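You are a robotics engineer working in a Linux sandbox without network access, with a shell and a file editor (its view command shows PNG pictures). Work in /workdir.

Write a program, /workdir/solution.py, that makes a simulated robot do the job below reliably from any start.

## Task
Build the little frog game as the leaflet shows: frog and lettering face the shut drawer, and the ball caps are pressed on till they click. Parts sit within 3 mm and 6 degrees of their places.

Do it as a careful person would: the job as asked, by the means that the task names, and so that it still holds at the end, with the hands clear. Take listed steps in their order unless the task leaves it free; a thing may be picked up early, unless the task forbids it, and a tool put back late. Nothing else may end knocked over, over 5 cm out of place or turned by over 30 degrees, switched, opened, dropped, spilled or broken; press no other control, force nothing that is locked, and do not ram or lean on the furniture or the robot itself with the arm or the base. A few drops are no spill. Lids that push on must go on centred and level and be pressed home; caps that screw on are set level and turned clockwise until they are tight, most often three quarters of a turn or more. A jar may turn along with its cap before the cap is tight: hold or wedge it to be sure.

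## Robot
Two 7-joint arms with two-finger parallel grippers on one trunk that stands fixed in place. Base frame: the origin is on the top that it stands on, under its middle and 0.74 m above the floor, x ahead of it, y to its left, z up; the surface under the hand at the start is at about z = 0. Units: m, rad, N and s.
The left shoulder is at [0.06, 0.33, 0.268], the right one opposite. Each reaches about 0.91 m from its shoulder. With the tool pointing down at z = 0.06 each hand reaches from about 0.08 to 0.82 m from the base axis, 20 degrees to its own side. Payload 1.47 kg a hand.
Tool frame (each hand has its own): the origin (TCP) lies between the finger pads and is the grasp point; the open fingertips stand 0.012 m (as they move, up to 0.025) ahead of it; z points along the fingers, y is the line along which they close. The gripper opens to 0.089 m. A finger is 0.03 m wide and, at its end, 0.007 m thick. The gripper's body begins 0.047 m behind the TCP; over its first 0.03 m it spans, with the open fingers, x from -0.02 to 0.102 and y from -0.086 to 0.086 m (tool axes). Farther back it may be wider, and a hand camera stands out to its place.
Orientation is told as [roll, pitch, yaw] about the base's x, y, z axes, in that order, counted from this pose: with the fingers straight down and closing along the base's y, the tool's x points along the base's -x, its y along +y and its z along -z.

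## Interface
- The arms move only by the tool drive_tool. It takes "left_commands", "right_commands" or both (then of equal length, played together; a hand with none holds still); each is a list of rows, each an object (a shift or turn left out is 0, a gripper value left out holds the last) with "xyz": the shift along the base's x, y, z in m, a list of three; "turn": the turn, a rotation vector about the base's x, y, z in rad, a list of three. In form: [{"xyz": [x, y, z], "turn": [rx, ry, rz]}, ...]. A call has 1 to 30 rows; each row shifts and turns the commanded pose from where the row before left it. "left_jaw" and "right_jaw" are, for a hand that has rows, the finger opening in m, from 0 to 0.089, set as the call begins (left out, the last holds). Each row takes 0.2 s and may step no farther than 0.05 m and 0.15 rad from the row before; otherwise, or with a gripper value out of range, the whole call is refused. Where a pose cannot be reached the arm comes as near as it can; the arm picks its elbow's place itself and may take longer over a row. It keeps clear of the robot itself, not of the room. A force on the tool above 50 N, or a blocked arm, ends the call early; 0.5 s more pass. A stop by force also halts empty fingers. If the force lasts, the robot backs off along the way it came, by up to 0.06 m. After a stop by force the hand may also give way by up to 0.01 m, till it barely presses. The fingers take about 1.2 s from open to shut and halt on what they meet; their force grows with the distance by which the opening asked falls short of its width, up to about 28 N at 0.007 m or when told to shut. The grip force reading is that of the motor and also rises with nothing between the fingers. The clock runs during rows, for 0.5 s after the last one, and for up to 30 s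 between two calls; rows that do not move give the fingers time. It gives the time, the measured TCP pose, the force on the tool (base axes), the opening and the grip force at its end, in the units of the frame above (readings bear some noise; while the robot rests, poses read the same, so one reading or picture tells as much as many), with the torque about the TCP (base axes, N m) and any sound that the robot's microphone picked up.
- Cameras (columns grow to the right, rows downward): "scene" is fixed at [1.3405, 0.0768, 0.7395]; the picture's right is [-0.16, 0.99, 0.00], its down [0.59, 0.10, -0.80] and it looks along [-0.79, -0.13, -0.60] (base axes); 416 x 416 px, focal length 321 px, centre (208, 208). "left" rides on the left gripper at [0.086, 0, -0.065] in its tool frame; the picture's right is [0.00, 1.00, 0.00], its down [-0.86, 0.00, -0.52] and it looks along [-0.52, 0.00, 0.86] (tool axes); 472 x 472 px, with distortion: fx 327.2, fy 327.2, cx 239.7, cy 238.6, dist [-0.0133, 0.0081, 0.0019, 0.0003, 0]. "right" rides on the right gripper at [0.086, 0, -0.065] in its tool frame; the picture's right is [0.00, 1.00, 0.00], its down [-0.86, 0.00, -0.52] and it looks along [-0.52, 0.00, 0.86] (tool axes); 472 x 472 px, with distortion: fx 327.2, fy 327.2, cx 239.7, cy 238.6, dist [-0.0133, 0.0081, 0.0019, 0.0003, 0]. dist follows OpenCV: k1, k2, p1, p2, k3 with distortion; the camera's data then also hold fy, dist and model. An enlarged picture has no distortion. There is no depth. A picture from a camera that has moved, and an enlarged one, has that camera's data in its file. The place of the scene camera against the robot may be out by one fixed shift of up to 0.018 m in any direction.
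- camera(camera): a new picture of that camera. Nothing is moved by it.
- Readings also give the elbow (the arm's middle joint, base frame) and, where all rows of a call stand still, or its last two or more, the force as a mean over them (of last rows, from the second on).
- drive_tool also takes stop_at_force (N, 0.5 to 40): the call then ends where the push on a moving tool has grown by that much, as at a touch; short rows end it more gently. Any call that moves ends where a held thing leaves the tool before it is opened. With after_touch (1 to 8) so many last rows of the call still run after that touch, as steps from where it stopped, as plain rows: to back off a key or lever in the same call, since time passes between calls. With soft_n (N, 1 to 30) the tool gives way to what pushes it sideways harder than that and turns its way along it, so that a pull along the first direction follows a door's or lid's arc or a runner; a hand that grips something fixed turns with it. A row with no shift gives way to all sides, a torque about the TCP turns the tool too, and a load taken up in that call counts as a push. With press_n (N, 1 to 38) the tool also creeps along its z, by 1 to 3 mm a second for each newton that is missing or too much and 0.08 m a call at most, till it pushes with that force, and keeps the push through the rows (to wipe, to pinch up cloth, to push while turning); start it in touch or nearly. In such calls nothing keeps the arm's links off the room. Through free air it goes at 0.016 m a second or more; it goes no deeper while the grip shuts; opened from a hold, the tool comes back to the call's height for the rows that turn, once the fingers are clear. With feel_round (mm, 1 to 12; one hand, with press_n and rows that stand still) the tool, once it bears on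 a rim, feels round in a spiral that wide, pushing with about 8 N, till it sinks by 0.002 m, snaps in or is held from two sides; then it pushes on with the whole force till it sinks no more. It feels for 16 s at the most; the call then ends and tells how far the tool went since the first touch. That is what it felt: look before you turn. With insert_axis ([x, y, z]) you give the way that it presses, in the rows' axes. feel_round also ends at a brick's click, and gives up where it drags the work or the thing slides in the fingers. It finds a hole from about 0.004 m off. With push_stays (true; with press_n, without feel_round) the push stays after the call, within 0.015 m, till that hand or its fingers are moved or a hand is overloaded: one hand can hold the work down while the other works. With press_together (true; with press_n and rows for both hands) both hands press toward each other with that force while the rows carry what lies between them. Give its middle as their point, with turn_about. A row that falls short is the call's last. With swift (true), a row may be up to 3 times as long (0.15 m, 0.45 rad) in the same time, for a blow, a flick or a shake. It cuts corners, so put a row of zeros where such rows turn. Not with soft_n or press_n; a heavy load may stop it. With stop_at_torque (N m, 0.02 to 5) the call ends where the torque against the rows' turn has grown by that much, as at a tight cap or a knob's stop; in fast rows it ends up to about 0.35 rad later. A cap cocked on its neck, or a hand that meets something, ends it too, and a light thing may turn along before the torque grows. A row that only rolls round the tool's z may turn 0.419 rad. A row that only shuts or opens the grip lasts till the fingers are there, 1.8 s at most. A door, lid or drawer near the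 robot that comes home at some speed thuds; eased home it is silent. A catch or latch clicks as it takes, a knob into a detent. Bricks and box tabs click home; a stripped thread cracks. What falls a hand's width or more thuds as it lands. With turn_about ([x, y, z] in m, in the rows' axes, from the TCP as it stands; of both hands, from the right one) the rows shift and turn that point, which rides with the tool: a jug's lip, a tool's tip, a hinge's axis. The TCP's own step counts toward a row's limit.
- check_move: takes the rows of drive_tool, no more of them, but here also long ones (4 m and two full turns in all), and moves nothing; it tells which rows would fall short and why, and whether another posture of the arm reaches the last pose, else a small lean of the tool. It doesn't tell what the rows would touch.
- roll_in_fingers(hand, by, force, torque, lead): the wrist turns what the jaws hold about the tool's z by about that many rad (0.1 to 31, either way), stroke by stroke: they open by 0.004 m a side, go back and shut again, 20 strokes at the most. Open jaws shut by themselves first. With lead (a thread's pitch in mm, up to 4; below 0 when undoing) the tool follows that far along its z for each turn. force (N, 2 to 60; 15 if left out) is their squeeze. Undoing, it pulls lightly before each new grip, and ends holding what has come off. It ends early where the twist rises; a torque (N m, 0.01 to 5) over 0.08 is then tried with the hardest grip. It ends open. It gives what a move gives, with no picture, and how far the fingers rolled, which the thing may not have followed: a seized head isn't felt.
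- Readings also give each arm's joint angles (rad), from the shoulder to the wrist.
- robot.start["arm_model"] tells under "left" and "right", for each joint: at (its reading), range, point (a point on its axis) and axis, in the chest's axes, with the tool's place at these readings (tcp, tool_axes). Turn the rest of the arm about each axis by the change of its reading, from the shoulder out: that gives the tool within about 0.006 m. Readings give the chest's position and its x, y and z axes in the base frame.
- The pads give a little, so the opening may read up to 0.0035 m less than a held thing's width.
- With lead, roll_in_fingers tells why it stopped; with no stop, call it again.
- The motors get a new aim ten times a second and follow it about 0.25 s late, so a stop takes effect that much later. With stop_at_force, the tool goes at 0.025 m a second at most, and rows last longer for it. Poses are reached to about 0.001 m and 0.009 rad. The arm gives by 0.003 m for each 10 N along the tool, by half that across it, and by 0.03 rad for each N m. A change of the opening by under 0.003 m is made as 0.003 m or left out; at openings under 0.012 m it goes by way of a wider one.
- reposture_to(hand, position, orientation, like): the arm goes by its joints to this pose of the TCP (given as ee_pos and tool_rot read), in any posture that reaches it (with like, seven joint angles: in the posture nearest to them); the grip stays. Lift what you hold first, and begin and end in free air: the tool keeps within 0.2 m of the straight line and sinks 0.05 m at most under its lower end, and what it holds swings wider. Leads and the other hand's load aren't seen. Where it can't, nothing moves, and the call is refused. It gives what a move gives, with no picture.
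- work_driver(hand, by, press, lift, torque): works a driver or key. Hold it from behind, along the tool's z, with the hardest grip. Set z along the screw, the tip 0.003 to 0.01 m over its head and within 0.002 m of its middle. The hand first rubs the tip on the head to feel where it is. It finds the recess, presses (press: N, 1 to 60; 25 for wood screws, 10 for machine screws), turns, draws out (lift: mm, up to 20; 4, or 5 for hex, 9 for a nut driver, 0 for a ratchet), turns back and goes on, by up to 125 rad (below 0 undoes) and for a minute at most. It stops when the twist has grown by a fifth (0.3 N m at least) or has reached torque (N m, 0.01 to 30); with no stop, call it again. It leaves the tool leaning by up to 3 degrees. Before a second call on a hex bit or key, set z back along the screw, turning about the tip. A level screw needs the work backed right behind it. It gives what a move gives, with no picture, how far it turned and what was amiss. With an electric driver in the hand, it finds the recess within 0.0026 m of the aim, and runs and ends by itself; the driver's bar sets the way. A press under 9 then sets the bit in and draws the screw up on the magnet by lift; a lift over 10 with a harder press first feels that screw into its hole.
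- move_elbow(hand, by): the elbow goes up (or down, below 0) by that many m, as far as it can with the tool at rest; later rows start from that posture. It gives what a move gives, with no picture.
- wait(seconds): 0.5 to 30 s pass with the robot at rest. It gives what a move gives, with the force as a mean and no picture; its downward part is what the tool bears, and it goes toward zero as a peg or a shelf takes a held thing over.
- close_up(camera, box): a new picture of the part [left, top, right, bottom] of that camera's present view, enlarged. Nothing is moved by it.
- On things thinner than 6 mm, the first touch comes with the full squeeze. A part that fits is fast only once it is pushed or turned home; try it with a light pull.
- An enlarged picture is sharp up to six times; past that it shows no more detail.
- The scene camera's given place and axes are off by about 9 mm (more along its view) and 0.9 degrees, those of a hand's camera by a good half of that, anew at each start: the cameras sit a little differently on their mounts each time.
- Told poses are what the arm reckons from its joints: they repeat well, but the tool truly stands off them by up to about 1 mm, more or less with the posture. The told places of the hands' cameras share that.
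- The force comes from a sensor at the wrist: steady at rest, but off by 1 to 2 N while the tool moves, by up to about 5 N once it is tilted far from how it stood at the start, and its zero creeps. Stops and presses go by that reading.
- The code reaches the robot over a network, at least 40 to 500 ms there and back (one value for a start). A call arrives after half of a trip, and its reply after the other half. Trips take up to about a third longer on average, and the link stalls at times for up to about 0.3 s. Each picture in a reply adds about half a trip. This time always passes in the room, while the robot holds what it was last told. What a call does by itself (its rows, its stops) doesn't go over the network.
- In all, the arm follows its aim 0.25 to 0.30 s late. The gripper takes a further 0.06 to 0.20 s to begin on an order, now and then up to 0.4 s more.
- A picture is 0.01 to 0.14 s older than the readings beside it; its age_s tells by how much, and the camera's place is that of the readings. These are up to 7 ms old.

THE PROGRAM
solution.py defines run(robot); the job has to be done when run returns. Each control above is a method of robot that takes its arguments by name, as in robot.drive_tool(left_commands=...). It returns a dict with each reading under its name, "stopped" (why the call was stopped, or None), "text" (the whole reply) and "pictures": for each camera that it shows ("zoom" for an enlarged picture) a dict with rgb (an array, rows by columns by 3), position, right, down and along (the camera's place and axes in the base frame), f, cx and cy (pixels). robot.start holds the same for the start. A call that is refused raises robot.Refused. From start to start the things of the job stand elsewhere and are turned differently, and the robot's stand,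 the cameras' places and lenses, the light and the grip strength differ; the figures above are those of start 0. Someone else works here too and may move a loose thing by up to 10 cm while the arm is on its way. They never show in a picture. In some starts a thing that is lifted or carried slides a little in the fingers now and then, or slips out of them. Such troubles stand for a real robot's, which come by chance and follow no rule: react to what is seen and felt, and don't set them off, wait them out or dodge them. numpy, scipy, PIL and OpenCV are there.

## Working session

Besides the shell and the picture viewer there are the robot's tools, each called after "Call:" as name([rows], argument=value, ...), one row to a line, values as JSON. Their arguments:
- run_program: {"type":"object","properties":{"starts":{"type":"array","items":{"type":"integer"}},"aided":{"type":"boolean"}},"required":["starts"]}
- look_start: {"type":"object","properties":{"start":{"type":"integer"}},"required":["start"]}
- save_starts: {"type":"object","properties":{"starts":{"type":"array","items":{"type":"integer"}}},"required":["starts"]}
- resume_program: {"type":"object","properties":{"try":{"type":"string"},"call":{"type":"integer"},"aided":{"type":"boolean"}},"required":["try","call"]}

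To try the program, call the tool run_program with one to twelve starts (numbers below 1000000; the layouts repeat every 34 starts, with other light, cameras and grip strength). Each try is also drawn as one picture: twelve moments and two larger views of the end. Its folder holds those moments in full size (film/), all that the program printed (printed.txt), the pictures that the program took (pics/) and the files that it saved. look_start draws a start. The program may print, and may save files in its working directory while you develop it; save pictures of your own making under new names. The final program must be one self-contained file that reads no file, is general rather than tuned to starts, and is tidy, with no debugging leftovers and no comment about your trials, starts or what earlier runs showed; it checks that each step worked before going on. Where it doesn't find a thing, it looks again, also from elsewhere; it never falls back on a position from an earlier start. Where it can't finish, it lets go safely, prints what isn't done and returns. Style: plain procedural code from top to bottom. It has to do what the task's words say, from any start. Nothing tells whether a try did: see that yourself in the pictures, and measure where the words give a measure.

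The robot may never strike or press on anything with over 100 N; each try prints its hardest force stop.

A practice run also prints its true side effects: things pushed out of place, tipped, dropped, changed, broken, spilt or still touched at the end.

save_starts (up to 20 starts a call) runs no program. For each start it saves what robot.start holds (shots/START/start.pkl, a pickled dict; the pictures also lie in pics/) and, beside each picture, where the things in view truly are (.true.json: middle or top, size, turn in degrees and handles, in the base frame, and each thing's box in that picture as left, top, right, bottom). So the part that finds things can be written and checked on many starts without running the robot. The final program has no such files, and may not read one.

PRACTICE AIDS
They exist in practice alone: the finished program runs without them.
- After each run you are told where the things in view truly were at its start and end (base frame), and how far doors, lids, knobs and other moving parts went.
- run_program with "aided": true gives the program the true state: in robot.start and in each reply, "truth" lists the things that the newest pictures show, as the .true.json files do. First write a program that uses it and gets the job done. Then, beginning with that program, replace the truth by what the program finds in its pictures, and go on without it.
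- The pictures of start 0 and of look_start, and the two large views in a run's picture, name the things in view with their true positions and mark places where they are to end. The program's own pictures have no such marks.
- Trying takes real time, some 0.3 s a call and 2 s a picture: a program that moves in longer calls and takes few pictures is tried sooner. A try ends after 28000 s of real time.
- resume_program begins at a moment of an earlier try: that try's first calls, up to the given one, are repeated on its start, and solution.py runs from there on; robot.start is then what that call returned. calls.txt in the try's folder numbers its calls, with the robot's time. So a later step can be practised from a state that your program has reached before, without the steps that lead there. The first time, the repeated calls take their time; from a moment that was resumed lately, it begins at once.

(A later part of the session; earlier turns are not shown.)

```bash
cd /workdir; cat src/90_steps.py
```

```text
# ---------------------------------------------------------------- the steps of the leaflet

def check_case():
    """Measures the case anew from above."""
    for _ in visits(lookout(WORLD['case']['pose'][:3, 3], turn) for turn in (140, 220, 60)):
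        if refit('case', [look()], BASE_TRIALS[2:]) and not confirm('case'):
            return calibrate_scene()
        find_again('case')
    raise Failed('the case could not be measured')


def walk_case(path):
    start = path[0]
    grasp = take('case', lambda: walking_grasp(path) if apart(WORLD['case'], body_of('case', start)) < 12 else None)
    if grasp:
        post = inv(grasp['hold'])[:3, 3]
        drive([pose @ inv(ARM['hold']) for pose in strokes_along(grasp['path'], post)], stop_at_force=22)
        let_go(grasp['jaw'])
    check_case()


def clear_lane():
    """Moves small parts and the case till the drawer has a free way in."""
    for _ in range(10):
        path, in_way = plan_lane()
        trace('lane', len(path), six(inv(path[0]) @ path[-1]), in_way)
        if not in_way and len(path) == 1:
            return
        for name in in_way:
            move_aside(name, swept_area(path))
        if len(path) > 1:
            walk_case(path)
        else:
            check_case()
    raise Failed('the way for the drawer could not be cleared')


def fetch(name):
    """Picks a part up so that it can go in; where no grasp allows that, it is first put down at a better place."""
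    for _ in range(4):
        if name == 'drawer':
            clear_lane()
        if take(name, lambda: grasp_for(name, ways_in(name))):
            return lift()
        move_aside(name, corners_of(WORLD['case']))
    raise Failed(f'no grasp was found for the {name}')


def shut_drawer():
    """Eases the drawer shut, with the open fingers against its front on both sides of the knob."""
    def choose():
        way = [WORLD['drawer']['pose'], WORLD['case']['pose'] @ seats('drawer')[0]]
        return grasp_for('drawer', [(0, way)], handle='knob')

    grasp = approach('drawer', choose)
    if not grasp:
        raise Failed("the drawer's front is out of reach")
    shut = WORLD['case']['pose'] @ seats('drawer')[0]
    drive([shut @ shift(y=-6) @ inv(grasp['hold'])], 3, stop_at_force=5)
    drive([shut @ shift(y=12) @ inv(grasp['hold'])], 1, stop_at_force=3)
    trace('shut', six(inv(shut) @ ARM['tool'] @ grasp['hold']))
    back = shift(*-15 * shut[:3, 1]) @ ARM['tool']
    drive([back, back @ shift(z=-STAND_OFF)], 15)
    WORLD['drawer'].update(seat=seats('drawer')[0], pose=shut)


def at_seat(name):
    """Whether a part, as last seen, is in its place in the case."""
    body, case = WORLD[name], WORLD['case']['pose']
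    return any(norm(body['pose'][:3, 3] - (case @ seat)[:3, 3]) < 2.6 and norm(turn_between(body['pose'], case @ seat)) < 9 * DEG
               for seat in seats(name))


def seen_near_seat(name, views, trials):
    """Corrects the pose of a part in the case; tells whether the views show it."""
    body = WORLD[name]
    found = best_fit(body, views, others_than(name), trials, WORLD['case']['pose'])
    trace('seat', name, len(views), found['score'], sum(m['total'] for m in found['matches']), six(inv(body['pose']) @ found['pose']))
    if found['score'] > 0.5:
        body.update(pose=found['pose'], seat=inv(WORLD['case']['pose']) @ found['pose'])
    return found['score'] > 0.5


def check_seat(name, views):
    """Makes sure that a part sits in its place, with a closer look where the views leave a doubt."""
    body, planned = WORLD[name], WORLD[name]['seat']
    if seen_near_seat(name, views, SEAT_TRIALS[:1]) and at_seat(name):
        return
    trace('DOUBT', name)
    body.update(seat=planned, pose=WORLD['case']['pose'] @ planned)
    middle, radius = extent(body)
    views = close_views(middle, radius + 70)
    if not refit('case', views[:-1] or views):
        check_case()
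    trials = SEAT_TRIALS + [(40, (2, 40, 0.5, 0.004, 0.004, 0.02))] * (name == 'drawer')
    if not seen_near_seat(name, views, trials):
        find_again(name)
    note_base(name)
    if not at_seat(name):
        raise Failed(f"the {name} isn't in its place")


def note_base(name):
    """Counts a part as being in the case, or not, by where it was last seen. A cap counts only once it was pressed on."""
    body = WORLD[name]
    seat = inv(WORLD['case']['pose']) @ body['pose']
    if name == 'drawer':
        inside = abs(seat[0, 3]) < 6 and -260 < seat[1, 3] < -100 and abs(yaw_of(seat)) < 0.1
    else:
        inside = at_seat(name) and (body['kind'] != 'cap' or body.get('pressed'))
    body.update(base='case' if inside else None, seat=seat, pressed=inside)


def fit_part(name):
    """Does one step of the leaflet; after any mishap it takes stock and tries again."""
    body, trouble = WORLD[name], None
    for _ in range(12):
        try:
            if ARM['held']:
                free_hand()
            if body.get('lost'):
                find_again(name)
            if not body.get('base'):
                note_base(name)
            if body['base'] != 'case':
                fetch(name)
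                put_in(name)
            if name == 'drawer' and not at_seat(name):
                shut_drawer()
            views = [look()]
            refit('case', views)
            return check_seat(name, views)
        except (Failed, ARM['robot'].Refused) as mishap:
            trace('TROUBLE', mishap)
            trouble = mishap
    raise Failed(trouble)


def inspect_game():
    """Looks the finished game over; gives the parts that aren't in their places."""
    views = close_views(*extent(WORLD['case']))
    refit('case', views[:-1] or views)
    amiss = []
    for name in PARTS:
        try:
            check_seat(name, views)
        except Failed:
            amiss.append(name)
    return amiss


def clear_hand():
    """Lets go of anything that is still held, and takes the hand up and away."""
    for release in (free_hand, lay_anywhere):
        if ARM['held']:
            with contextlib.suppress(Failed, ARM['robot'].Refused):
                release()
    with contextlib.suppress(Failed, ARM['robot'].Refused):
        travel(raised(ARM['tool'], 300))


def run(robot):
    begin(robot)
    to_do = list(PARTS)
    try:
        survey()
        for _ in range(3):
            while to_do:
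                fit_part(to_do[0])
                to_do.pop(0)
            to_do = inspect_game()
            if not to_do:
                break
    except (Failed, robot.Refused) as trouble:
        print(f'Stopped: {trouble}.')
    clear_hand()
    print('Not done: ' + ', '.join(to_do) + '.' if to_do else 'The game is built.')
```

```bash
cd /workdir; cat src/10_geometry.py src/20_models.py
```

```text
"""Builds the little frog game in the order of its leaflet.

Every part is known by a model made of convex pieces. It is found by matching
that model to the colours and edges in the pictures, taken with a grasp that
fits both where it lies and where it goes, measured again in the hand, put in
by feel and then checked in its place. The right arm does the work.

Lengths are in mm, angles in rad, and poses are 4 x 4 matrices.
"""
import bisect
import contextlib
import functools
import itertools

import cv2
import numpy as np
from numpy.linalg import inv, norm
from scipy import ndimage, optimize, sparse, spatial
from scipy.spatial.transform import Rotation

PI = np.pi
DEG = PI / 180
X_AXIS, Y_AXIS, Z_AXIS = np.eye(3)


# ---------------------------------------------------------------- geometry

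def shift(x=0.0, y=0.0, z=0.0):
    pose = np.eye(4)
    pose[:3, 3] = x, y, z
    return pose


def spin(vector):
    pose = np.eye(4)
    pose[:3, :3] = cv2.Rodrigues(np.asarray(vector, float))[0]
    return pose


def frame(axes, place):
    pose = shift(*place)
    pose[:3, :3] = Rotation.from_matrix(axes).as_matrix()
    return pose


def twist(six):
    return shift(*six[:3]) @ spin(six[3:])


def flat(x, y, yaw, z=0.0):
    return shift(x, y, z) @ spin(yaw * Z_AXIS)


def carry(pose, points):
    return np.asarray(points, float) @ pose[:3, :3].T + pose[:3, 3]


def turn_between(first, second):
    """The rotation vector, in base axes, that turns one pose into the other."""
    return Rotation.from_matrix(second[:3, :3] @ first[:3, :3].T).as_rotvec()


def yaw_of(pose):
    return np.arctan2(pose[1, 0], pose[0, 0])


def unit(vectors):
    return vectors / (norm(vectors, axis=-1, keepdims=True) + 1e-12)


def ramp(values, low, high):
    return np.clip((values - low) / (high - low), 0, 1)


def level_grid(middle, reach, step):
    steps = np.arange(-int(reach / step), int(reach / step) + 1) * step
    return np.stack(np.meshgrid(steps, steps, [0], indexing='ij'), -1)[:, :, 0] + np.asarray(middle, float)


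def solid(colour, points):
    points = np.asarray(points, float)
    hull = spatial.ConvexHull(points)
    middle = points.mean(0)
    return dict(colour=colour, corners=points, faces=hull.simplices, middle=middle,
                planes=np.unique(hull.equations.round(6), axis=0),
                radius=norm(points - middle, axis=1).max())


def box(colour, xs, ys, zs, pose=np.eye(4)):
    return solid(colour, carry(pose, list(itertools.product(xs, ys, zs))))


def slab(colour, outline, half):
    """An outline in x and z, as thick along y as twice half."""
    return solid(colour, [(x, y, z) for x, z in outline for y in (-half, half)])


def lathe(colour, profile, pose=np.eye(4), sides=24):
    angles = np.arange(sides) * 2 * PI / sides
    return solid(colour, carry(pose, [(r * np.cos(a), r * np.sin(a), z) for r, z in profile for a in angles]))


def egg(colour, middle, radii, tilt=0.0):
    profile = [(np.sin(a), np.cos(a)) for a in np.linspace(0.15, PI - 0.15, 9)]
    return lathe(colour, profile, shift(*middle) @ spin(tilt * X_AXIS) @ np.diag([*radii, 1]), 18)


def skin(pieces, spacing=4.0):
    """Points all over the surface of the pieces."""
    points = [piece['corners'] for piece in pieces]
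    for piece in pieces:
        for a, b, c in piece['corners'][piece['faces']]:
            count = int(max(norm(b - a), norm(c - a), norm(c - b)) / spacing) + 1
            i, j = np.triu_indices(count + 1)
            points.append(a + np.outer(i, b - a) / count + np.outer(j - i, c - a) / count)
    points = np.vstack(points)
    return points[np.unique(np.round(points / spacing * 1.3), axis=0, return_index=True)[1]]


# ---------------------------------------------------------------- the parts

FLOOR, DECK = 9.0, 58.0
SHORT_TOP, TALL_TOP, PIN_TOP = 93.0, 168.0, 177.0
LEAN = 1 / np.tan(60 * DEG)  # how far the leaflet's face leans back for each mm of height
SIDES = (-1, 1)
ALONG_X, ALONG_Y = spin(PI / 2 * Y_AXIS), spin(PI / 2 * X_AXIS)


def case_pieces():
    """Origin on the table under the middle; the opening faces -y."""
    pieces = [box('green', (-120, 120), (-110, 110), (3, FLOOR)),
              box('green', (-120, 120), (100, 110), (FLOOR, DECK - 12))]
    pieces += [box('green', (s * 100, s * 120), (-110, 110), (FLOOR, DECK - 12)) for s in SIDES]
    pieces += [box('cream', (-120, 120), (-110, 110), (DECK - 12, DECK))]
    pieces += [lathe('hole', [(16, DECK), (16, DECK + 0.02)], shift(x, y)) for x in (-68, 0, 68) for y in (-64, 2, 64)]
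    sockets = [(x + s * 23.5, 2, 4.2, 4.6) for x in (-68, 68) for s in SIDES] + [(s * 26, -64, 4.6, 6.6) for s in SIDES]
    pieces += [box('hole', (x - w, x + w), (y - d, y + d), (DECK, DECK + 0.02)) for x, y, w, d in sockets]
    for s in SIDES:
        pieces += [box('green', (s * 98, s * 120), (-110, -88), (DECK, SHORT_TOP)),
                   box('green', (s * 98, s * 120), (88, 110), (DECK, TALL_TOP)),
                   lathe('steel', [(3.7, TALL_TOP), (3.7, PIN_TOP - 2), (2.6, PIN_TOP)], shift(s * 110, 100)),
                   lathe('steel', [(3, DECK), (3, DECK + 7), (1.8, DECK + 9)], shift(0, 2 + s * 22))]
    return pieces


def drawer_pieces():
    """Origin at the bottom, in the middle of the front plate's back; the knob faces -y."""
    flank = [(98, 0), (98, 185), (93, 195)]
    pieces = [solid('wood', [(s * x, y, z) for s in SIDES for x, y in flank for z in (0, 4)]),
              box('wood', (-93, 93), (190, 195), (4, 32))]
    for s in SIDES:
        pieces += [solid('wood', [(s * x, y, z) for x, y in flank + [(93, 0)] for z in (4, 32)]),
                   box('wood', (s * 31.5, s * 36.5), (0, 190), (4, 32))]
    knob = shift(0, -8, 19) @ ALONG_Y
    return pieces + [box('yellow', (-108, 108), (-7.8, 0), (0.5, 37)), lathe('red', [(5.5, 0), (5.5, 9)], knob),
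                     lathe('red', [(5.5, 9), (11, 13), (11, 20.5), (6.5, 23.5)], knob)]


def frog_pieces():
    """Origin under the middle of its plate; it faces -y."""
    pieces = [box('frog', (-23, 23), (-29, 29), (0, 10)), egg('frog', (0, 5, 29.5), (18, 24.5, 17), -0.58)]
    for s in SIDES:
        pieces += [egg('frog', (s * 16.3, 10.7, 21), (6.3, 16.4, 9.7), -0.1), egg('frog', (s * 12, -17, 21), (3.7, 3.7, 12))]
    pieces += [egg('frog', (0, -18.4, 38), (16.4, 16.7, 5.4), 0.16), egg('red', (0, -9.4, 45), (13.9, 11.5, 7.4)),
               egg('frog', (0, -14.1, 56), (17.8, 18.8, 6), -0.49)]
    return pieces + [egg('yellow', (s * 10, -10, 61), (5, 5, 5)) for s in SIDES]


def peg(colour, x, half_x, half_y):
    return solid(colour, [(x + i * (half_x - cut), j * (half_y - cut), z)
                          for i in SIDES for j in SIDES for cut, z in ((0, 0), (0, -8), (2, -10))])


def bridge_pieces():
    """Origin between its shoulders."""
    ring = [[(r * np.cos(a), 17 + r * np.sin(a)) for r in (19, 29)] for a in np.linspace(0, PI, 9)]
    return ([peg('blue', s * 23.5, 3.6, 4) for s in SIDES]
            + [box('blue', (s * 19, s * 29), (-6, 6), (0, 17)) for s in SIDES]
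            + [slab('blue', first + second, 6) for first, second in zip(ring, ring[1:])])


def post_pieces():
    """Origin at its shoulder; the notch runs along x."""
    prongs = [solid('black', [(x, s * y, z) for x in (-6, 6) for y, z in ((3, 27), (9, 27), (9, 40), (6, 40), (3, 33))])
              for s in SIDES]
    return [peg('black', 0, 4, 6), box('black', (-6, 6), (-9, 9), (0, 27))] + prongs


def wheel_pieces():
    """Origin in its middle; the axle runs along x."""
    return ([lathe('steel', [(1.5, -31), (2.4, -29), (2.4, 29), (1.5, 31)], ALONG_X), lathe('red', [(4.9, -19), (4.9, 19)], ALONG_X)]
            + [box('red', (-16, 16), (-19, 19), (-1.3, 1.3), spin(s * PI / 4 * X_AXIS)) for s in SIDES])


def cap_pieces():
    """Origin under the middle of its foot."""
    return [lathe('red', [(12.5, 0), (12.5, 11), (7, 13)]),
            lathe('red', [(7, 13), (11, 18), (12.5, 24), (10.5, 31), (5.2, 35)])]


def back_pieces():
    """Origin in the middle of the bottom edge; the lettering faces -y."""
    arc = [(x, 132 - 147.3 + np.sqrt(147.3 ** 2 - x * x)) for x in np.linspace(-103, 103, 17)]
    return [slab('yellow', [(-103, 0), (103, 0)] + arc, 3), box('red', (-55, 55), (-3.2, -3), (72, 112))]


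def side_pieces():
    """Origin in the middle of the bottom edge; the tall end is at +x."""
    return [slab('yellow', [(-93, 0), (93, 0), (93, 98), (60, 94), (-93, 26)], 3)]


@functools.lru_cache(maxsize=64)
def hand_boxes(width):
    """Low and high corners of boxes that cover the gripper, in the tool's frame; the pads come first."""
    half, tip = width / 2, finger_tip(width)
    fingers = [(16, 7, 38.5, 0), (9, 14, 40, 8.5), (14, 17, 50, 39), (8, 28, 60, 45), (8, 48, 90, 58)]
    boxes = [((-x, x), (s * half, s * (half + y)), (tip - far, tip - near)) for x, y, far, near in fingers for s in SIDES]
    boxes += [((-24, 24), (-52, 52), (-100, -46)), ((-37, 37), (-52, 52), (-160, -100)), ((-46, 46), (-46, 46), (-230, -160)),
              ((-58, -24), (-16, 16), (-122, -78)), ((24, 112), (-16, 16), (-104, -78)), ((72, 112), (-16, 16), (-78, -62))]
    return np.sort(np.array(boxes, float), axis=2).transpose(2, 0, 1)


def finger_tip(width):
    """How far the finger tips stand ahead of the tool's origin at this opening."""
    return np.sqrt(55 ** 2 - (width / 2 - 9) ** 2) - 30


def hand_body(pose, width):
    low, high = hand_boxes(width)
    return dict(pose=pose, pieces=[box('hand', *zip(a, b)) for a, b in zip(low[:10], high[:10])]
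                + [box('hand', (-24, 24), (-52, 52), (-160, -46))])


def arm_body(chain, tool):
    """The arm's links and the hand's camera, as they hide things from the scene camera."""
    ball = egg('hand', (0, 0, 0), (52, 52, 52))['corners'][::5]
    ends = np.vstack([chain[[0, 3, 4, 6]], carry(tool, (0, 0, -150))])
    links = [solid('hand', np.vstack([first + ball, second + ball])) for first, second in zip(ends, ends[1:])]
    return dict(pose=np.eye(4), pieces=links + [box('hand', (24, 112), (-16, 16), (-104, -62), tool)])


PIECES = {'case': case_pieces(), 'drawer': drawer_pieces(), 'frog': frog_pieces(), 'bridge': bridge_pieces(),
          'post': post_pieces(), 'wheel': wheel_pieces(), 'cap': cap_pieces(), 'back': back_pieces(), 'side': side_pieces()}
PIECES['peg rack'] = [box('wood', (-127.5, 127.5), (-41, 41), (0, 15))]
PIECES['board rack'] = [box('wood', (-120, 120), (-70, 70), (0, 22))]
PIECES['leaflet'] = [solid('paper', [(x, y, z) for x in (-230, 230) for y, z in ((0, 0), (268 * LEAN, 268), (197, 0))])]
PIECES['robot'] = [box('steel', (-120, 85), (-33, 33), (0, 112)), lathe('steel', [(20, 0), (20, 500)])]
PIECES['robot'] += [lathe('steel', [(68, 0), (68, 330)], shift(60, s * 330)) for s in SIDES]

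SLOTS = {'peg rack': [('post', flat(x, 0, 0, 16)) for x in (-97.5, -47.5)] + [('bridge', flat(x, 0, PI / 2, 16)) for x in (22.5, 97.5)],
         'board rack': [('back', shift(0, 50, 4))] + [('side', shift(0, y, 4)) for y in (0, -50)]}
PARTS = ['drawer', 'frog', 'bridge 1', 'bridge 2', 'post 1', 'post 2', 'wheel', 'back', 'side 1', 'side 2', 'cap 1', 'cap 2']
WORLD = {}  # every known thing by name; a part that sits in the case or a rack also has that base and its seat there


def body_of(kind, pose):
    return dict(kind=kind, pose=pose, pieces=PIECES[kind])


def corners_of(body):
    return carry(body['pose'], np.vstack([piece['corners'] for piece in body['pieces']]))


def extent(body):
    """The middle of a body and the radius of a ball round it."""
    corners = corners_of(body)
    middle = (corners.min(0) + corners.max(0)) / 2
    return middle, norm(corners - middle, axis=1).max()


def contents(name):
    return [part for part, body in WORLD.items() if body.get('base') == name]


def filled(kind, pose):
    """A body with the parts that sit in it; a rack that isn't known yet is full."""
    slots = [(WORLD[part]['kind'], WORLD[part]['seat']) for part in contents(kind)] if kind in WORLD else SLOTS.get(kind, [])
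    extra = [solid(piece['colour'], carry(slot, piece['corners'])) for part, slot in slots for piece in PIECES[part]]
    return dict(kind=kind, pose=pose, pieces=PIECES[kind] + extra)


def move_base(name, pose):
    """Sets the pose of a thing, and of the parts that sit in it."""
    WORLD[name]['pose'] = pose
    for part in contents(name):
        WORLD[part]['pose'] = pose @ WORLD[part]['seat']
```

```bash
cd /workdir; cat src/50_motion.py src/70_grasps.py
```

```text
# ---------------------------------------------------------------- moving

class Failed(Exception):
    """A step didn't work out."""


ARM = {}  # the robot, its last reading, the tool's pose, and the part in the hand with its pose in the tool's frame
SKINS = {kind: skin(pieces, np.clip(extent(body_of(kind, np.eye(4)))[1] / 35, 2.5, 8)) for kind, pieces in PIECES.items()}
DOWN = spin(PI * Y_AXIS)
CRUISE = 215.0  # what is carried this high passes over everything but the leaflet


def note(reading):
    axes = Rotation.from_euler('xyz', reading['right_tool_rot']).as_matrix() @ DOWN[:3, :3]
    ARM.update(reading=reading, tool=frame(axes, 1000 * np.array(reading['right_ee_pos'])),
               width=1000 * reading['right_width'], force=np.array(reading['right_force']))
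    ARM['heard'] += reading.get('heard') or ''
    return reading['stopped']


def forward(joints, side='right'):
    """Tool poses for rows of joint angles, with the direction of each joint's axis and a point on it."""
    model = ARM['start']['arm_model'][side]
    poses = np.tile(shift(*1000 * np.array(ARM['start']['chest position'])), (len(joints), 1, 1))
    axes, points = [], []
    for axis, point, angles in zip(unit(np.array(model['axis'])), 1000 * np.array(model['point']), (np.array(joints) - model['at']).T):
        axes.append(poses[:, :3, :3] @ axis)
        points.append(poses[:, :3, :3] @ point + poses[:, :3, 3])
        cross = np.cross(np.eye(3), axis)
        step = np.tile(np.eye(4), (len(joints), 1, 1))
        step[:, :3, :3] += np.multiply.outer(np.sin(angles), cross) + np.multiply.outer(1 - np.cos(angles), cross @ cross)
        step[:, :3, 3] = point - step[:, :3, :3] @ point
        poses = poses @ step
    return poses @ frame(np.transpose(model['tool_axes']), 1000 * np.array(model['tcp'])), np.stack(axes, 1), np.stack(points, 1)


def postures(poses):
    """For each of the tool poses: the joint angles with the elbow up, their room to the limits, and the joints' places."""
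    poses = np.array(poses)
    joints = np.tile([0, 0.2, 0, 1.5, 0, 1.3, 0], (len(poses), 1))
    joints[:, 0] = np.arctan2(*(poses[:, :2, 3] - ARM['shoulder'][:2]).T[::-1])
    roll = forward(joints)[0][:, :3, :3].transpose(0, 2, 1) @ poses[:, :3, :3]
    joints[:, 6] = np.arctan2(roll[:, 1, 0] - roll[:, 0, 1], roll[:, 0, 0] + roll[:, 1, 1])
    for _ in range(14):
        now, axes, points = forward(joints)
        turn = now[:, :3, :3].transpose(0, 2, 1), poses[:, :3, :3].transpose(0, 2, 1)
        error = np.c_[(poses - now)[:, :3, 3] / 300, np.cross(*turn).sum(1) / 2]
        slopes = np.concatenate([np.cross(axes, now[:, None, :3, 3] - points) / 300, axes], 2)
        slopes[:, 2] = 0
        step = (slopes @ np.linalg.solve(slopes.transpose(0, 2, 1) @ slopes + 1e-4 * np.eye(6), error[..., None]))[..., 0]
        joints += step / np.maximum(1, 2 * abs(step).max(1, keepdims=True))
    joints[:, 6] = (joints[:, 6] + PI) % (2 * PI) - PI
    low, high = np.array(ARM['start']['arm_model']['right']['range']).T
    low = np.maximum(low + 0.08, [-9, -9, -9, 0.68, -2.2, 0.2, -9])
    high = np.minimum(high - 0.08, [9, 9, 9, 9, 2.2, 2.4, 9])
    room = np.minimum(joints - low, high - joints).min(1)
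    return joints, np.where(norm(error, axis=1) < 0.002, room, -1), points


def others_than(*names):
    """The things whose places are known, less these and what the hand holds."""
    return [body for name, body in WORLD.items() if name not in names and name != ARM['held'] and not body.get('lost')]


def obstacles(*left_out):
    """Points on all other things, the highest first."""
    points = np.vstack([carry(body['pose'], SKINS[body['kind']]) for body in others_than(*left_out)])
    return points[np.argsort(-points[:, 2])]


def above(points, height):
    return points[:bisect.bisect(points, -height, key=lambda point: -point[2])]


def box_gap(points, pose, low, high, limit):
    """The least distance from the points to any of the boxes, counted up to the limit."""
    local = (points - pose[:3, 3]) @ pose[:3, :3]
    for axis in (1, 0, 2):
        local = local[(local[:, axis] > low[:, axis].min() - limit) & (local[:, axis] < high[:, axis].max() + limit)]
    local = local[:, None]
    return np.sqrt((np.maximum(np.maximum(low - local, local - high), 0) ** 2).sum(2).min(initial=limit ** 2))


def arm_gap(points, chain):
    """The least distance from the arm's links to the points."""
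    chain = np.vstack([(chain[0] + chain[3]) / 2, chain[[3, 4, 6]]])
    points = above(points, chain[:, 2].min() - 80)[::3]
    points = points[norm(points[:, :2] - ARM['shoulder'][:2], axis=1) > 70]
    gaps = [norm(points - a - np.outer(np.clip((points - a) @ (b - a) / norm(b - a) ** 2, 0, 1), b - a), axis=1).min(initial=999)
            for a, b in zip(chain, chain[1:])]
    return min(gaps) - 58


def gap_at(points, pose, chain, boxes, limit):
    """The gap that the boxes at this pose and the arm keep from the points, counted up to the limit."""
    return min(box_gap(above(points, lowest(pose, *boxes) - limit), pose, *boxes, limit), arm_gap(points, chain))


def moving_boxes():
    """The boxes of the hand, and one round what it holds."""
    low, high = hand_boxes(ARM['width'])
    if ARM['held']:
        corners = corners_of(dict(WORLD[ARM['held']], pose=ARM['hold']))
        low, high = np.vstack([low, corners.min(0)]), np.vstack([high, corners.max(0)])
    return low, high


def lowest(poses, low, high):
    """The height of the lowest corner of the boxes, at each of the poses."""
    ups = np.array(poses)[..., 2, None, :3]
    return np.minimum(ups * low, ups * high).sum(-1).min(-1) + np.array(poses)[..., 2, 3]


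def drive(poses, pace=45.0, **options):
    """Takes the tool through the poses, by at most pace mm a row. Gives the reason if it was stopped."""
    rows, last = [], ARM['tool']
    for pose in poses:
        move, turn = pose[:3, 3] - last[:3, 3], turn_between(last, pose)
        count = int(max(norm(move), norm(turn) * 320) / pace) + 1
        rows += [dict(xyz=(move / count / 1000).tolist(), turn=(turn / count).tolist())] * count
        last = pose
    for first in range(0, len(rows), 30):
        if note(ARM['robot'].drive_tool(right_commands=rows[first:first + 30], **options)):
            break
    return ARM['reading']['stopped']


def stay(rows=2, **options):
    return note(ARM['robot'].drive_tool(right_commands=[{}] * rows, **options))


def set_jaw(width):
    stay(2, right_jaw=float(np.clip(width, 0, 89)) / 1000)
    for _ in range(4):
        before = ARM['width']
        stay(1)
        if abs(ARM['width'] - before) < 0.3:
            break


def raised(pose, height):
    """The pose lifted till all of the hand is at that height, and drawn in as far as the arm's reach asks."""
    pose = shift(z=max(0, height - lowest(pose, *moving_boxes()))) @ pose
    inward = unit((ARM['shoulder'] - pose[:3, 3]) * [1, 1, 0])
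    options = [shift(*inward * step) @ pose for step in (0, 15, 30, 50, 75, 100, 140, 180, -30, -60, -100)]
    return options[np.argmax(postures(options)[1] > -0.06)]


def route(stations):
    """For each leg between the stations, the poses along which the joints turn evenly, and the joints' places."""
    joints = postures(stations)[0]
    roll = ARM['reading']['right_joint angles'][6]
    for k in (0, 1):
        joints[k, 6] += 2 * PI * np.round((roll - joints[k, 6]) / (2 * PI))
    joints[-2, 6] += 2 * PI * np.round((joints[-1, 6] - joints[-2, 6]) / (2 * PI))
    legs = []
    for start, goal, first, last in zip(stations, stations[1:], joints, joints[1:]):
        count = int(max(abs(last - first).max() / 0.06, norm(goal[:3, 3] - start[:3, 3]) / 20)) + 1
        poses, _, chains = forward(np.linspace(first, last, count + 1)[1:])
        line = np.linspace(start[:3, 3], goal[:3, 3], count + 1)[1:]
        straight = slice(0 if norm(goal[:2, 3] - start[:2, 3]) < 190 else 2, 3)
        poses[:, straight, 3] = line[:, straight]
        poses[-1] = goal
        legs.append((list(poses), list(chains)))
    return legs


def thinned(poses):
    """As few of the poses as rows of full length need."""
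    kept = [ARM['tool']]
    for pose, following in zip(poses, poses[1:]):
        if norm(following[:3, 3] - kept[-1][:3, 3]) > 44 or norm(turn_between(kept[-1], following)) > 0.137:
            kept.append(pose)
    return kept[1:] + poses[-1:]


def free_route(goal):
    """The lowest way to the goal that keeps clear of everything: the poses up and over, and those down."""
    points, boxes, start = obstacles(), moving_boxes(), ARM['tool']
    near = norm(goal[:2, 3] - start[:2, 3]) < 30 and norm(turn_between(start, goal)) < 0.35
    small = bool(ARM['held']) and extent(held_body())[1] < 60
    best = -np.inf, None
    for height in [0] * int(near) + [85, 125, 170] * int(small) + [CRUISE, CRUISE + 50, CRUISE + 100]:
        low = 0 < height < CRUISE
        legs = route([start, raised(start, height), raised(shift(z=25 * low) @ goal, height), goal])
        poses, chains = (sum((leg[k] for leg in legs), []) for k in (0, 1))
        gaps = np.array([gap_at(points, pose, chain, boxes, 30) for pose, chain in zip(poses, chains)])
        ends = np.minimum(*(norm(np.array(poses)[:, :3, 3] - end[:3, 3], axis=1) for end in (start, goal)))
        wanted = np.clip(ends / 12 - 1, 0.5, 18)
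        if low:
            wanted[len(legs[0][0]) - 1:-len(legs[2][0])] = 28
        if (gaps - wanted).min() > best[0]:
            best = (gaps - wanted).min(), legs
        if best[0] >= 0:
            break
    if best[0] < -15:
        raise Failed('there is no free way for the hand')
    (up, _), (over, _), (down, _) = best[1]
    return up + over, down


def travel(goal, jaw=None):
    """Takes the tool through free air to the goal: up, over, and gently down."""
    options = {} if jaw is None else dict(right_jaw=jaw / 1000)
    for _ in range(3):
        over, down = free_route(goal)
        stopped = None if all(at(pose) for pose in over) else drive(thinned(over), **options)
        if not stopped and not at(goal):
            straighten()
            stopped = drive(thinned(down), stop_at_force=10, **options)
        if stopped and 'blocked' not in stopped:
            raise Failed(f'the hand was {stopped}')
        straighten()
        if at(goal):
            if jaw is not None and abs(ARM['width'] - jaw) > 2:
                set_jaw(jaw)
            return
    raise Failed('the hand did not arrive')


def at(pose):
    return norm(pose[:3, 3] - ARM['tool'][:3, 3]) < 3 and norm(turn_between(pose, ARM['tool'])) < 0.03


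def reposture(side, joints):
    pose = forward([joints], side)[0][0]
    angles = Rotation.from_matrix((pose @ DOWN)[:3, :3]).as_euler('xyz')
    note(ARM['robot'].reposture_to(hand=side, position=(pose[:3, 3] / 1000).tolist(), orientation=angles.tolist(), like=list(joints)))


def straighten():
    """The elbow wanders off to a side as the arm follows rows; this brings it back."""
    joints, room, chain = (each[0] for each in postures([ARM['tool']]))
    if norm(1000 * np.array(ARM['reading']['right_elbow']) - chain[3]) > 30:
        note(ARM['robot'].move_elbow(hand='right', by=0.3))
    if abs(ARM['reading']['right_joint angles'][2]) > 0.7 and room > 0:
        poses, _, chains = forward(np.linspace(ARM['reading']['right_joint angles'], joints, 8))
        points, boxes = obstacles(), moving_boxes()
        if min(min(gap_at(points, pose, links, boxes, 70), lowest(pose, *boxes)) for pose, links in zip(poses, chains)) > 60:
            with contextlib.suppress(ARM['robot'].Refused):
                reposture('right', joints.tolist())


def park_left_arm():
    for swing in (-0.9, -1.6, -2.3):
        reposture('left', [swing, 0.35, 0, 0.9, 0, 1.5, -1])


def held_body():
    return body_of(WORLD[ARM['held']]['kind'], ARM['tool'] @ ARM['hold'])


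def look(camera='right', middle=None, radius=None):
    """A new view, enlarged round a ball if one is given."""
    lens = ARM['start']['pictures'][camera]
    size = len(lens['rgb'])
    centre, half = np.full(2, size / 2), size / 2
    if middle is not None:
        eye = ARM['tool'] @ ARM['lens'] if camera == 'right' else told_eye(lens)
        spot = carry(inv(eye @ MOUNT[camera]), middle)
        depth = max(spot[2], 1)
        half = np.clip(lens['f'] * radius * norm(spot) / depth ** 2, size / 12, size / 2)
        centre = np.clip([lens['cx'], lens['cy']] + lens['f'] * spot[:2] / depth, half, size - half)
    left, top, side = int(centre[0] - half), int(centre[1] - half), int(2 * half)
    picture = ARM['robot'].close_up(camera=camera, box=[left, top, left + side, top + side])['pictures']['zoom']
    if camera == 'right':
        ARM['tool'] = told_eye(picture) @ inv(ARM['lens'])
    screens = [hand_body(ARM['tool'], ARM['width'])]
    if camera == 'scene':
        screens.append(arm_body(forward([ARM['reading']['right_joint angles']])[2][0], ARM['tool']))
    return view_of(picture, camera, screens + ([held_body()] if ARM['held'] else []))


def begin(robot):
    ARM.update(robot=robot, start=robot.start, held=None, hold=None, heard='', used=[])
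    note(robot.start)
    poses, _, points = forward([robot.start['arm_model']['right']['at']])
    ARM.update(shoulder=points[0, 0], lens=inv(poses[0]) @ told_eye(robot.start['pictures']['right']))
    WORLD.clear()
    WORLD['robot'] = body_of('robot', np.eye(4))
    for camera in MOUNT:
        MOUNT[camera] = np.eye(4)
        GREY[camera] = table_grey(robot.start['pictures'][camera])


# ---------------------------------------------------------------- choosing grasps

# Where the fingers may pinch: the point, the closing axis, the width there, how far the tips go past the point, and a cost.
PINCHES = {
    'case': [((s * 109, 99, 148), axis, 22, (14,), 0) for s in SIDES for axis in (X_AXIS, Y_AXIS)],
    'drawer': ([((s * 34, y, 22), X_AXIS, 5, (11,), abs(y - 60) / 300) for s in SIDES for y in (30, 55, 85, 115, 145)]
               + [((s * 95.5, 80, 22), X_AXIS, 5, (14,), 1.5) for s in SIDES] + [((0, 192.5, 22), Y_AXIS, 5, (14,), 2)]),
    'knob': [((0, -27, 19), X_AXIS, 22, (8,), 0)],
    'frog': ([((0, y, 6), X_AXIS, 46, (4, 2, 0), abs(y) / 30) for y in (0, -17, 17)]
             + [((0, 10, 21), X_AXIS, 45, (12, 8, 4), 0.8), ((0, -3, 22), Y_AXIS, 63, (12, 6), 1.5)]
             + [((x, 0, 5), Y_AXIS, 58, (8, 4, 1), 1 + abs(x) / 30) for x in (0, -12, 12)]),
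    'bridge': [((0, 0, 41), Y_AXIS, 12, (10, 6), 0), ((0, 0, 10), X_AXIS, 58, (4, 2, 0), 0.5), ((0, 0, 16), X_AXIS, 58, (3, 1, -1), 0.7)],
    'post': [((0, 0, 26), X_AXIS, 12, (10, 6, 3, 0), 0), ((0, 0, 26), Y_AXIS, 18, (10, 6, 3, 0), 0.2), ((0, 0, 15), Z_AXIS, 50, (4,), 2)],
    'wheel': [((0, 0, 0), axis, 28.7, (13, 9, 5, 0), 0) for axis in (Y_AXIS, Z_AXIS)] + [((0, 0, 0), X_AXIS, 62, (8, 5), 0.5)],
    'back': [((0, 0, 108), Y_AXIS, 6, (16, 10), 0)],
    'side': [((20, 0, 56), Y_AXIS, 6, (16, 10), 0)],
    'cap': [((0, 0, 18), axis, 25, (11, 8, 5), 0) for axis in (X_AXIS, Y_AXIS)] + [((0, 0, 17.5), Z_AXIS, 35, (10, 7), 0.5)]}
STAND_OFF = 70.0  # how far from a part the hand stops for its last look


@functools.lru_cache
def grasps(handle):
    """All the ways to lay the fingers on a part: (cost, the tool's pose in the part's frame, width)."""
    found = []
    for point, axis, width, bites, cost in PINCHES[handle]:
        start = frame(np.c_[np.roll(axis, -1), axis, np.roll(axis, 1)], point)
        for flip, pitch, (rank, bite), aside in itertools.product((0, PI), range(0, 360, 15), enumerate(bites), (0, -6, 6, -11, 11)):
            tool = start @ spin(pitch * DEG * Y_AXIS) @ spin(flip * Z_AXIS) @ shift(aside, 0, bite - finger_tip(width))
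            found.append((cost + 0.15 * rank + (aside / 18) ** 2, tool, width))
    return found


def arm_paths(paths):
    """For each list of tool poses: the poses, the joints' places, and the least room to the arm's limits."""
    paths = np.array(paths)
    joints, room, chains = (each.reshape(*paths.shape[:2], *each.shape[1:]) for each in postures(paths.reshape(-1, 4, 4)))
    return zip(paths, chains, np.where(np.ptp(joints[..., 6], axis=1) < 1.5, room.min(1), -1))


def free_room(points, path, chains, width, least, enough):
    """The gap that hand and arm keep from the points along a path, counted up to what is enough."""
    gap = enough
    for pose, chain in zip(path, chains):
        if gap > least:
            gap = gap_at(points, pose, chain, hand_boxes(width), gap + 1e-3)
    return gap


def around(points, pose):
    """The points that a hand at this pose, or the arm, could come near."""
    return points[(norm(points[:, :2] - pose[:2, 3], axis=1) < 300) | (points[:, 2] > 100)]


def pickable(name, pose, points, handle=None):
    """The grasps with which the hand can come to a part that lies so and lift it, the cheapest first.

    A grasp that was used again and again costs more, so that another one gets its turn.
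    """
    kind, points = WORLD[name]['kind'], around(points, pose)
    options = [each for each in grasps(handle or kind)
               if pose[2, :3] @ each[1][:3, 2] < -np.cos(62 * DEG) and lowest(pose @ each[1], *hand_boxes(each[2])) > 1.2]
    paths = [[pose @ tool @ shift(z=-back) for back in (0, STAND_OFF / 2, STAND_OFF)] + [shift(z=25) @ pose @ tool] for _, tool, _ in options]
    used = [tool for part, tool in ARM['used'] if part == name]
    found = []
    for (cost, tool, width), (path, chains, room) in zip(options, arm_paths(paths) if paths else []):
        if room > 0 and all(box_gap(SKINS[kind], tool @ shift(z=-back), *hand_boxes(width + play), 2) > 1.5 for back, play in ((0, 4), (20, 8))):
            for play in (14, 8):
                gap = free_room(points, path, chains, width + play, 2, 10)
                if gap > 2:
                    cost += np.arccos(min(1, -path[0][2, 2])) ** 2 + (10 - gap) / 16 + (14 - play) / 20 + max(0, 0.2 - room) * 2
                    cost += 0.5 * max(0, sum(norm(turn_between(tool, old)) < 0.4 and norm(tool[:3, 3] - old[:3, 3]) < 20 for old in used) - 2)
                    found.append(dict(cost=cost, hold=inv(tool), width=width, jaw=width + play))
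                    break
    return sorted(found, key=lambda grasp: grasp['cost'])


def best_pair(choices, ways, points):
    """The cheapest grasp and way for which hand and arm have room. A way is (cost, the part's poses in turn).

    The hand likes to point down, and to have its camera on the upper side.
    """
    if not choices:
        return None
    rises = np.einsum('gij,wj->giw', [grasp['hold'][:3, :3] for grasp in choices], [poses[-1][2, :3] for _, poses in ways])
    costs = np.add.outer([grasp['cost'] for grasp in choices], [cost for cost, _ in ways])
    costs += np.arccos(np.clip(-rises[:, 2], -1, 1)) ** 2 + 0.7 * np.maximum(0, -rises[:, 0])
    order = [(i, j) for i, j in zip(*np.unravel_index(np.argsort(costs, axis=None), costs.shape)) if rises[i, 2, j] < 0.05]
    best = None
    for first in range(0, min(len(order), 3000), 60):
        batch = [(costs[i, j], choices[i], ways[j][1]) for i, j in order[first:first + 60]]
        paths = [[pose @ inv(grasp['hold']) for pose in poses[::-1]] for _, grasp, poses in batch]
        paths = [path + [path[0] @ shift(z=-25), path[0] @ shift(z=-55)] for path in paths]
        for (cost, grasp, poses), (path, chains, room) in zip(batch, arm_paths(paths)):
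            if best and cost > best['cost'] - 0.1:
                return best
            if room > 0 and lowest(path[0], *hand_boxes(grasp['width'])) > 1.2:
                gap = free_room(points, path, chains, grasp['width'] + 6, 1.3, 8)
                cost += (8 - gap) / 10 + max(0, 0.2 - room) * 2
                if gap > 1.3 and (not best or cost < best['cost']):
                    best = dict(grasp, cost=cost, way=poses)
    return best


def seats(name, base='case'):
    """The poses, in the frame of the case or of its rack, in which a part counts as put in."""
    if base != 'case':
        return [WORLD[name]['slot'] @ spin(yaw * Z_AXIS) for yaw in (0, PI)]
    kind, side = WORLD[name]['kind'], 1 if name.endswith('2') else -1
    return {'drawer': [shift(0, -110, FLOOR)],
            'frog': [shift(0, 2, DECK)],
            'bridge': [flat(side * 68, 2, yaw, DECK) for yaw in (0, PI)],
            'post': [flat(side * 26, -64, yaw, DECK) for yaw in (0, PI)],
            'wheel': [flat(0, -64, yaw, DECK + 29.4) @ spin(roll * DEG * X_AXIS) for yaw in (0, PI) for roll in range(0, 360, 10)],
            'back': [shift(0, 99, DECK)],
            'side': [flat(side * 109, 0, PI / 2, DECK)],
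            'cap': [flat(side * 110, 100, yaw * DEG, TALL_TOP) for yaw in range(0, 360, 15)]}[kind]


# How far over its seat a part first meets the case, and how far over it the hand may let go.
ENTRY = {'frog': 9, 'bridge': 10, 'post': 10, 'wheel': 13, 'back': TALL_TOP - DECK, 'side': TALL_TOP - DECK, 'cap': 9}
LET_GO = {'drawer': (1.5,), 'frog': (0, 2, 4), 'bridge': (0, 2.5, 5), 'post': (0, 4), 'cap': (1,)}
HOVER = 12.0


def ways_in(name, base='case'):
    """The ways of a part into the case, or back into its rack. The drawer is carried in for a part of its length."""
    kind, pose = WORLD[name]['kind'], WORLD[base]['pose']
    if kind == 'drawer':
        return [((out / 110) ** 3, [pose @ seats(name)[0] @ shift(0, -y, LET_GO[kind][0]) for y in np.linspace(195 + HOVER, out, 4)])
                for out in range(55, 140, 15)]
    entry = ENTRY[kind] if base == 'case' else 18
    facing_in = lambda seat: (1 - seat[:2, 0] @ unit(seat[:2, 3])) / 4 if kind == 'cap' else 0
    return [(facing_in(seat) + rank / 2, [pose @ shift(z=height) @ seat for height in np.linspace(entry + HOVER, drop, 3)])
            for seat in seats(name, base) for rank, drop in enumerate(LET_GO.get(kind, (0,)))]


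def way_down(pose):
    return [(0, [shift(z=height) @ pose for height in (30, 15, 0)])]


def grasp_for(name, ways, pose=None, handle=None):
    """The best grasp of a part, where it lies or at the given pose, for one of the ways."""
    points = obstacles(name)
    return best_pair(pickable(name, WORLD[name]['pose'] if pose is None else pose, points, handle), ways, points)


def free_spots(name, kept_free):
    """Places between the known things, and so on the table, where a part has room; the handiest first."""
    points = obstacles(name)
    grid = level_grid((*WORKPLACE, 0), 520, 20).reshape(-1, 3)[:, :2]
    grid = grid[(spatial.Delaunay(points[points[:, 2] < 10][::5, :2]).find_simplex(grid) >= 0) & (grid[:, 0] > 170)]
    gaps = spatial.cKDTree(points[:, :2]).query(grid)[0] - extent(WORLD[name])[1]
    spare = spatial.cKDTree(kept_free[:, :2]).query(grid)[0] - extent(WORLD[name])[1]
    costs = ((norm(grid - ARM['shoulder'][:2], axis=1) - 470) / 200) ** 2 + np.maximum(0, 1 - gaps / 90) * 2
    chosen = []
    for k in np.argsort(costs):
        if min(gaps[k], spare[k]) > 20 and len(chosen) < 8 and all(norm(grid[k] - spot) > 50 for spot in chosen):
            chosen.append(grid[k])
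    return chosen


# A frog that can't be set down upright is let go leaning, so that it settles on its plate, or else laid on its side or face.
FROG_UPS = [(0, 0, 1), (0, -0.25, 1), (0, 0.25, 1), (0, -0.55, 1), (0, 0.55, 1), (0.35, 0, 1), (-0.35, 0, 1), (1, 0, -0.1), (-1, 0, -0.1), (0, 1, 0.15)]


def place_aside(name, choices, kept_free):
    """A pose on the table to which one of the grasps takes a part, and from which it can then go in if there is such a one."""
    body, points, found = WORLD[name], obstacles(name), []
    ups = {'wheel': [Y_AXIS, Z_AXIS, -Y_AXIS, -Z_AXIS], 'frog': FROG_UPS}.get(body['kind']) or UPS.get(body['kind'], [Z_AXIS])
    for up, spot, yaw in itertools.product(ups, free_spots(name, kept_free), np.arange(0, 360, 45) * DEG):
        pose = flat(*spot, yaw) @ resting(body['kind'], up)
        if len(found) < 24 and best_pair(choices, way_down(pose), points):
            if grasp_for(name, ways_in(name), pose):
                return pose
            found.append(pose)
    return found[0] if found else None
```

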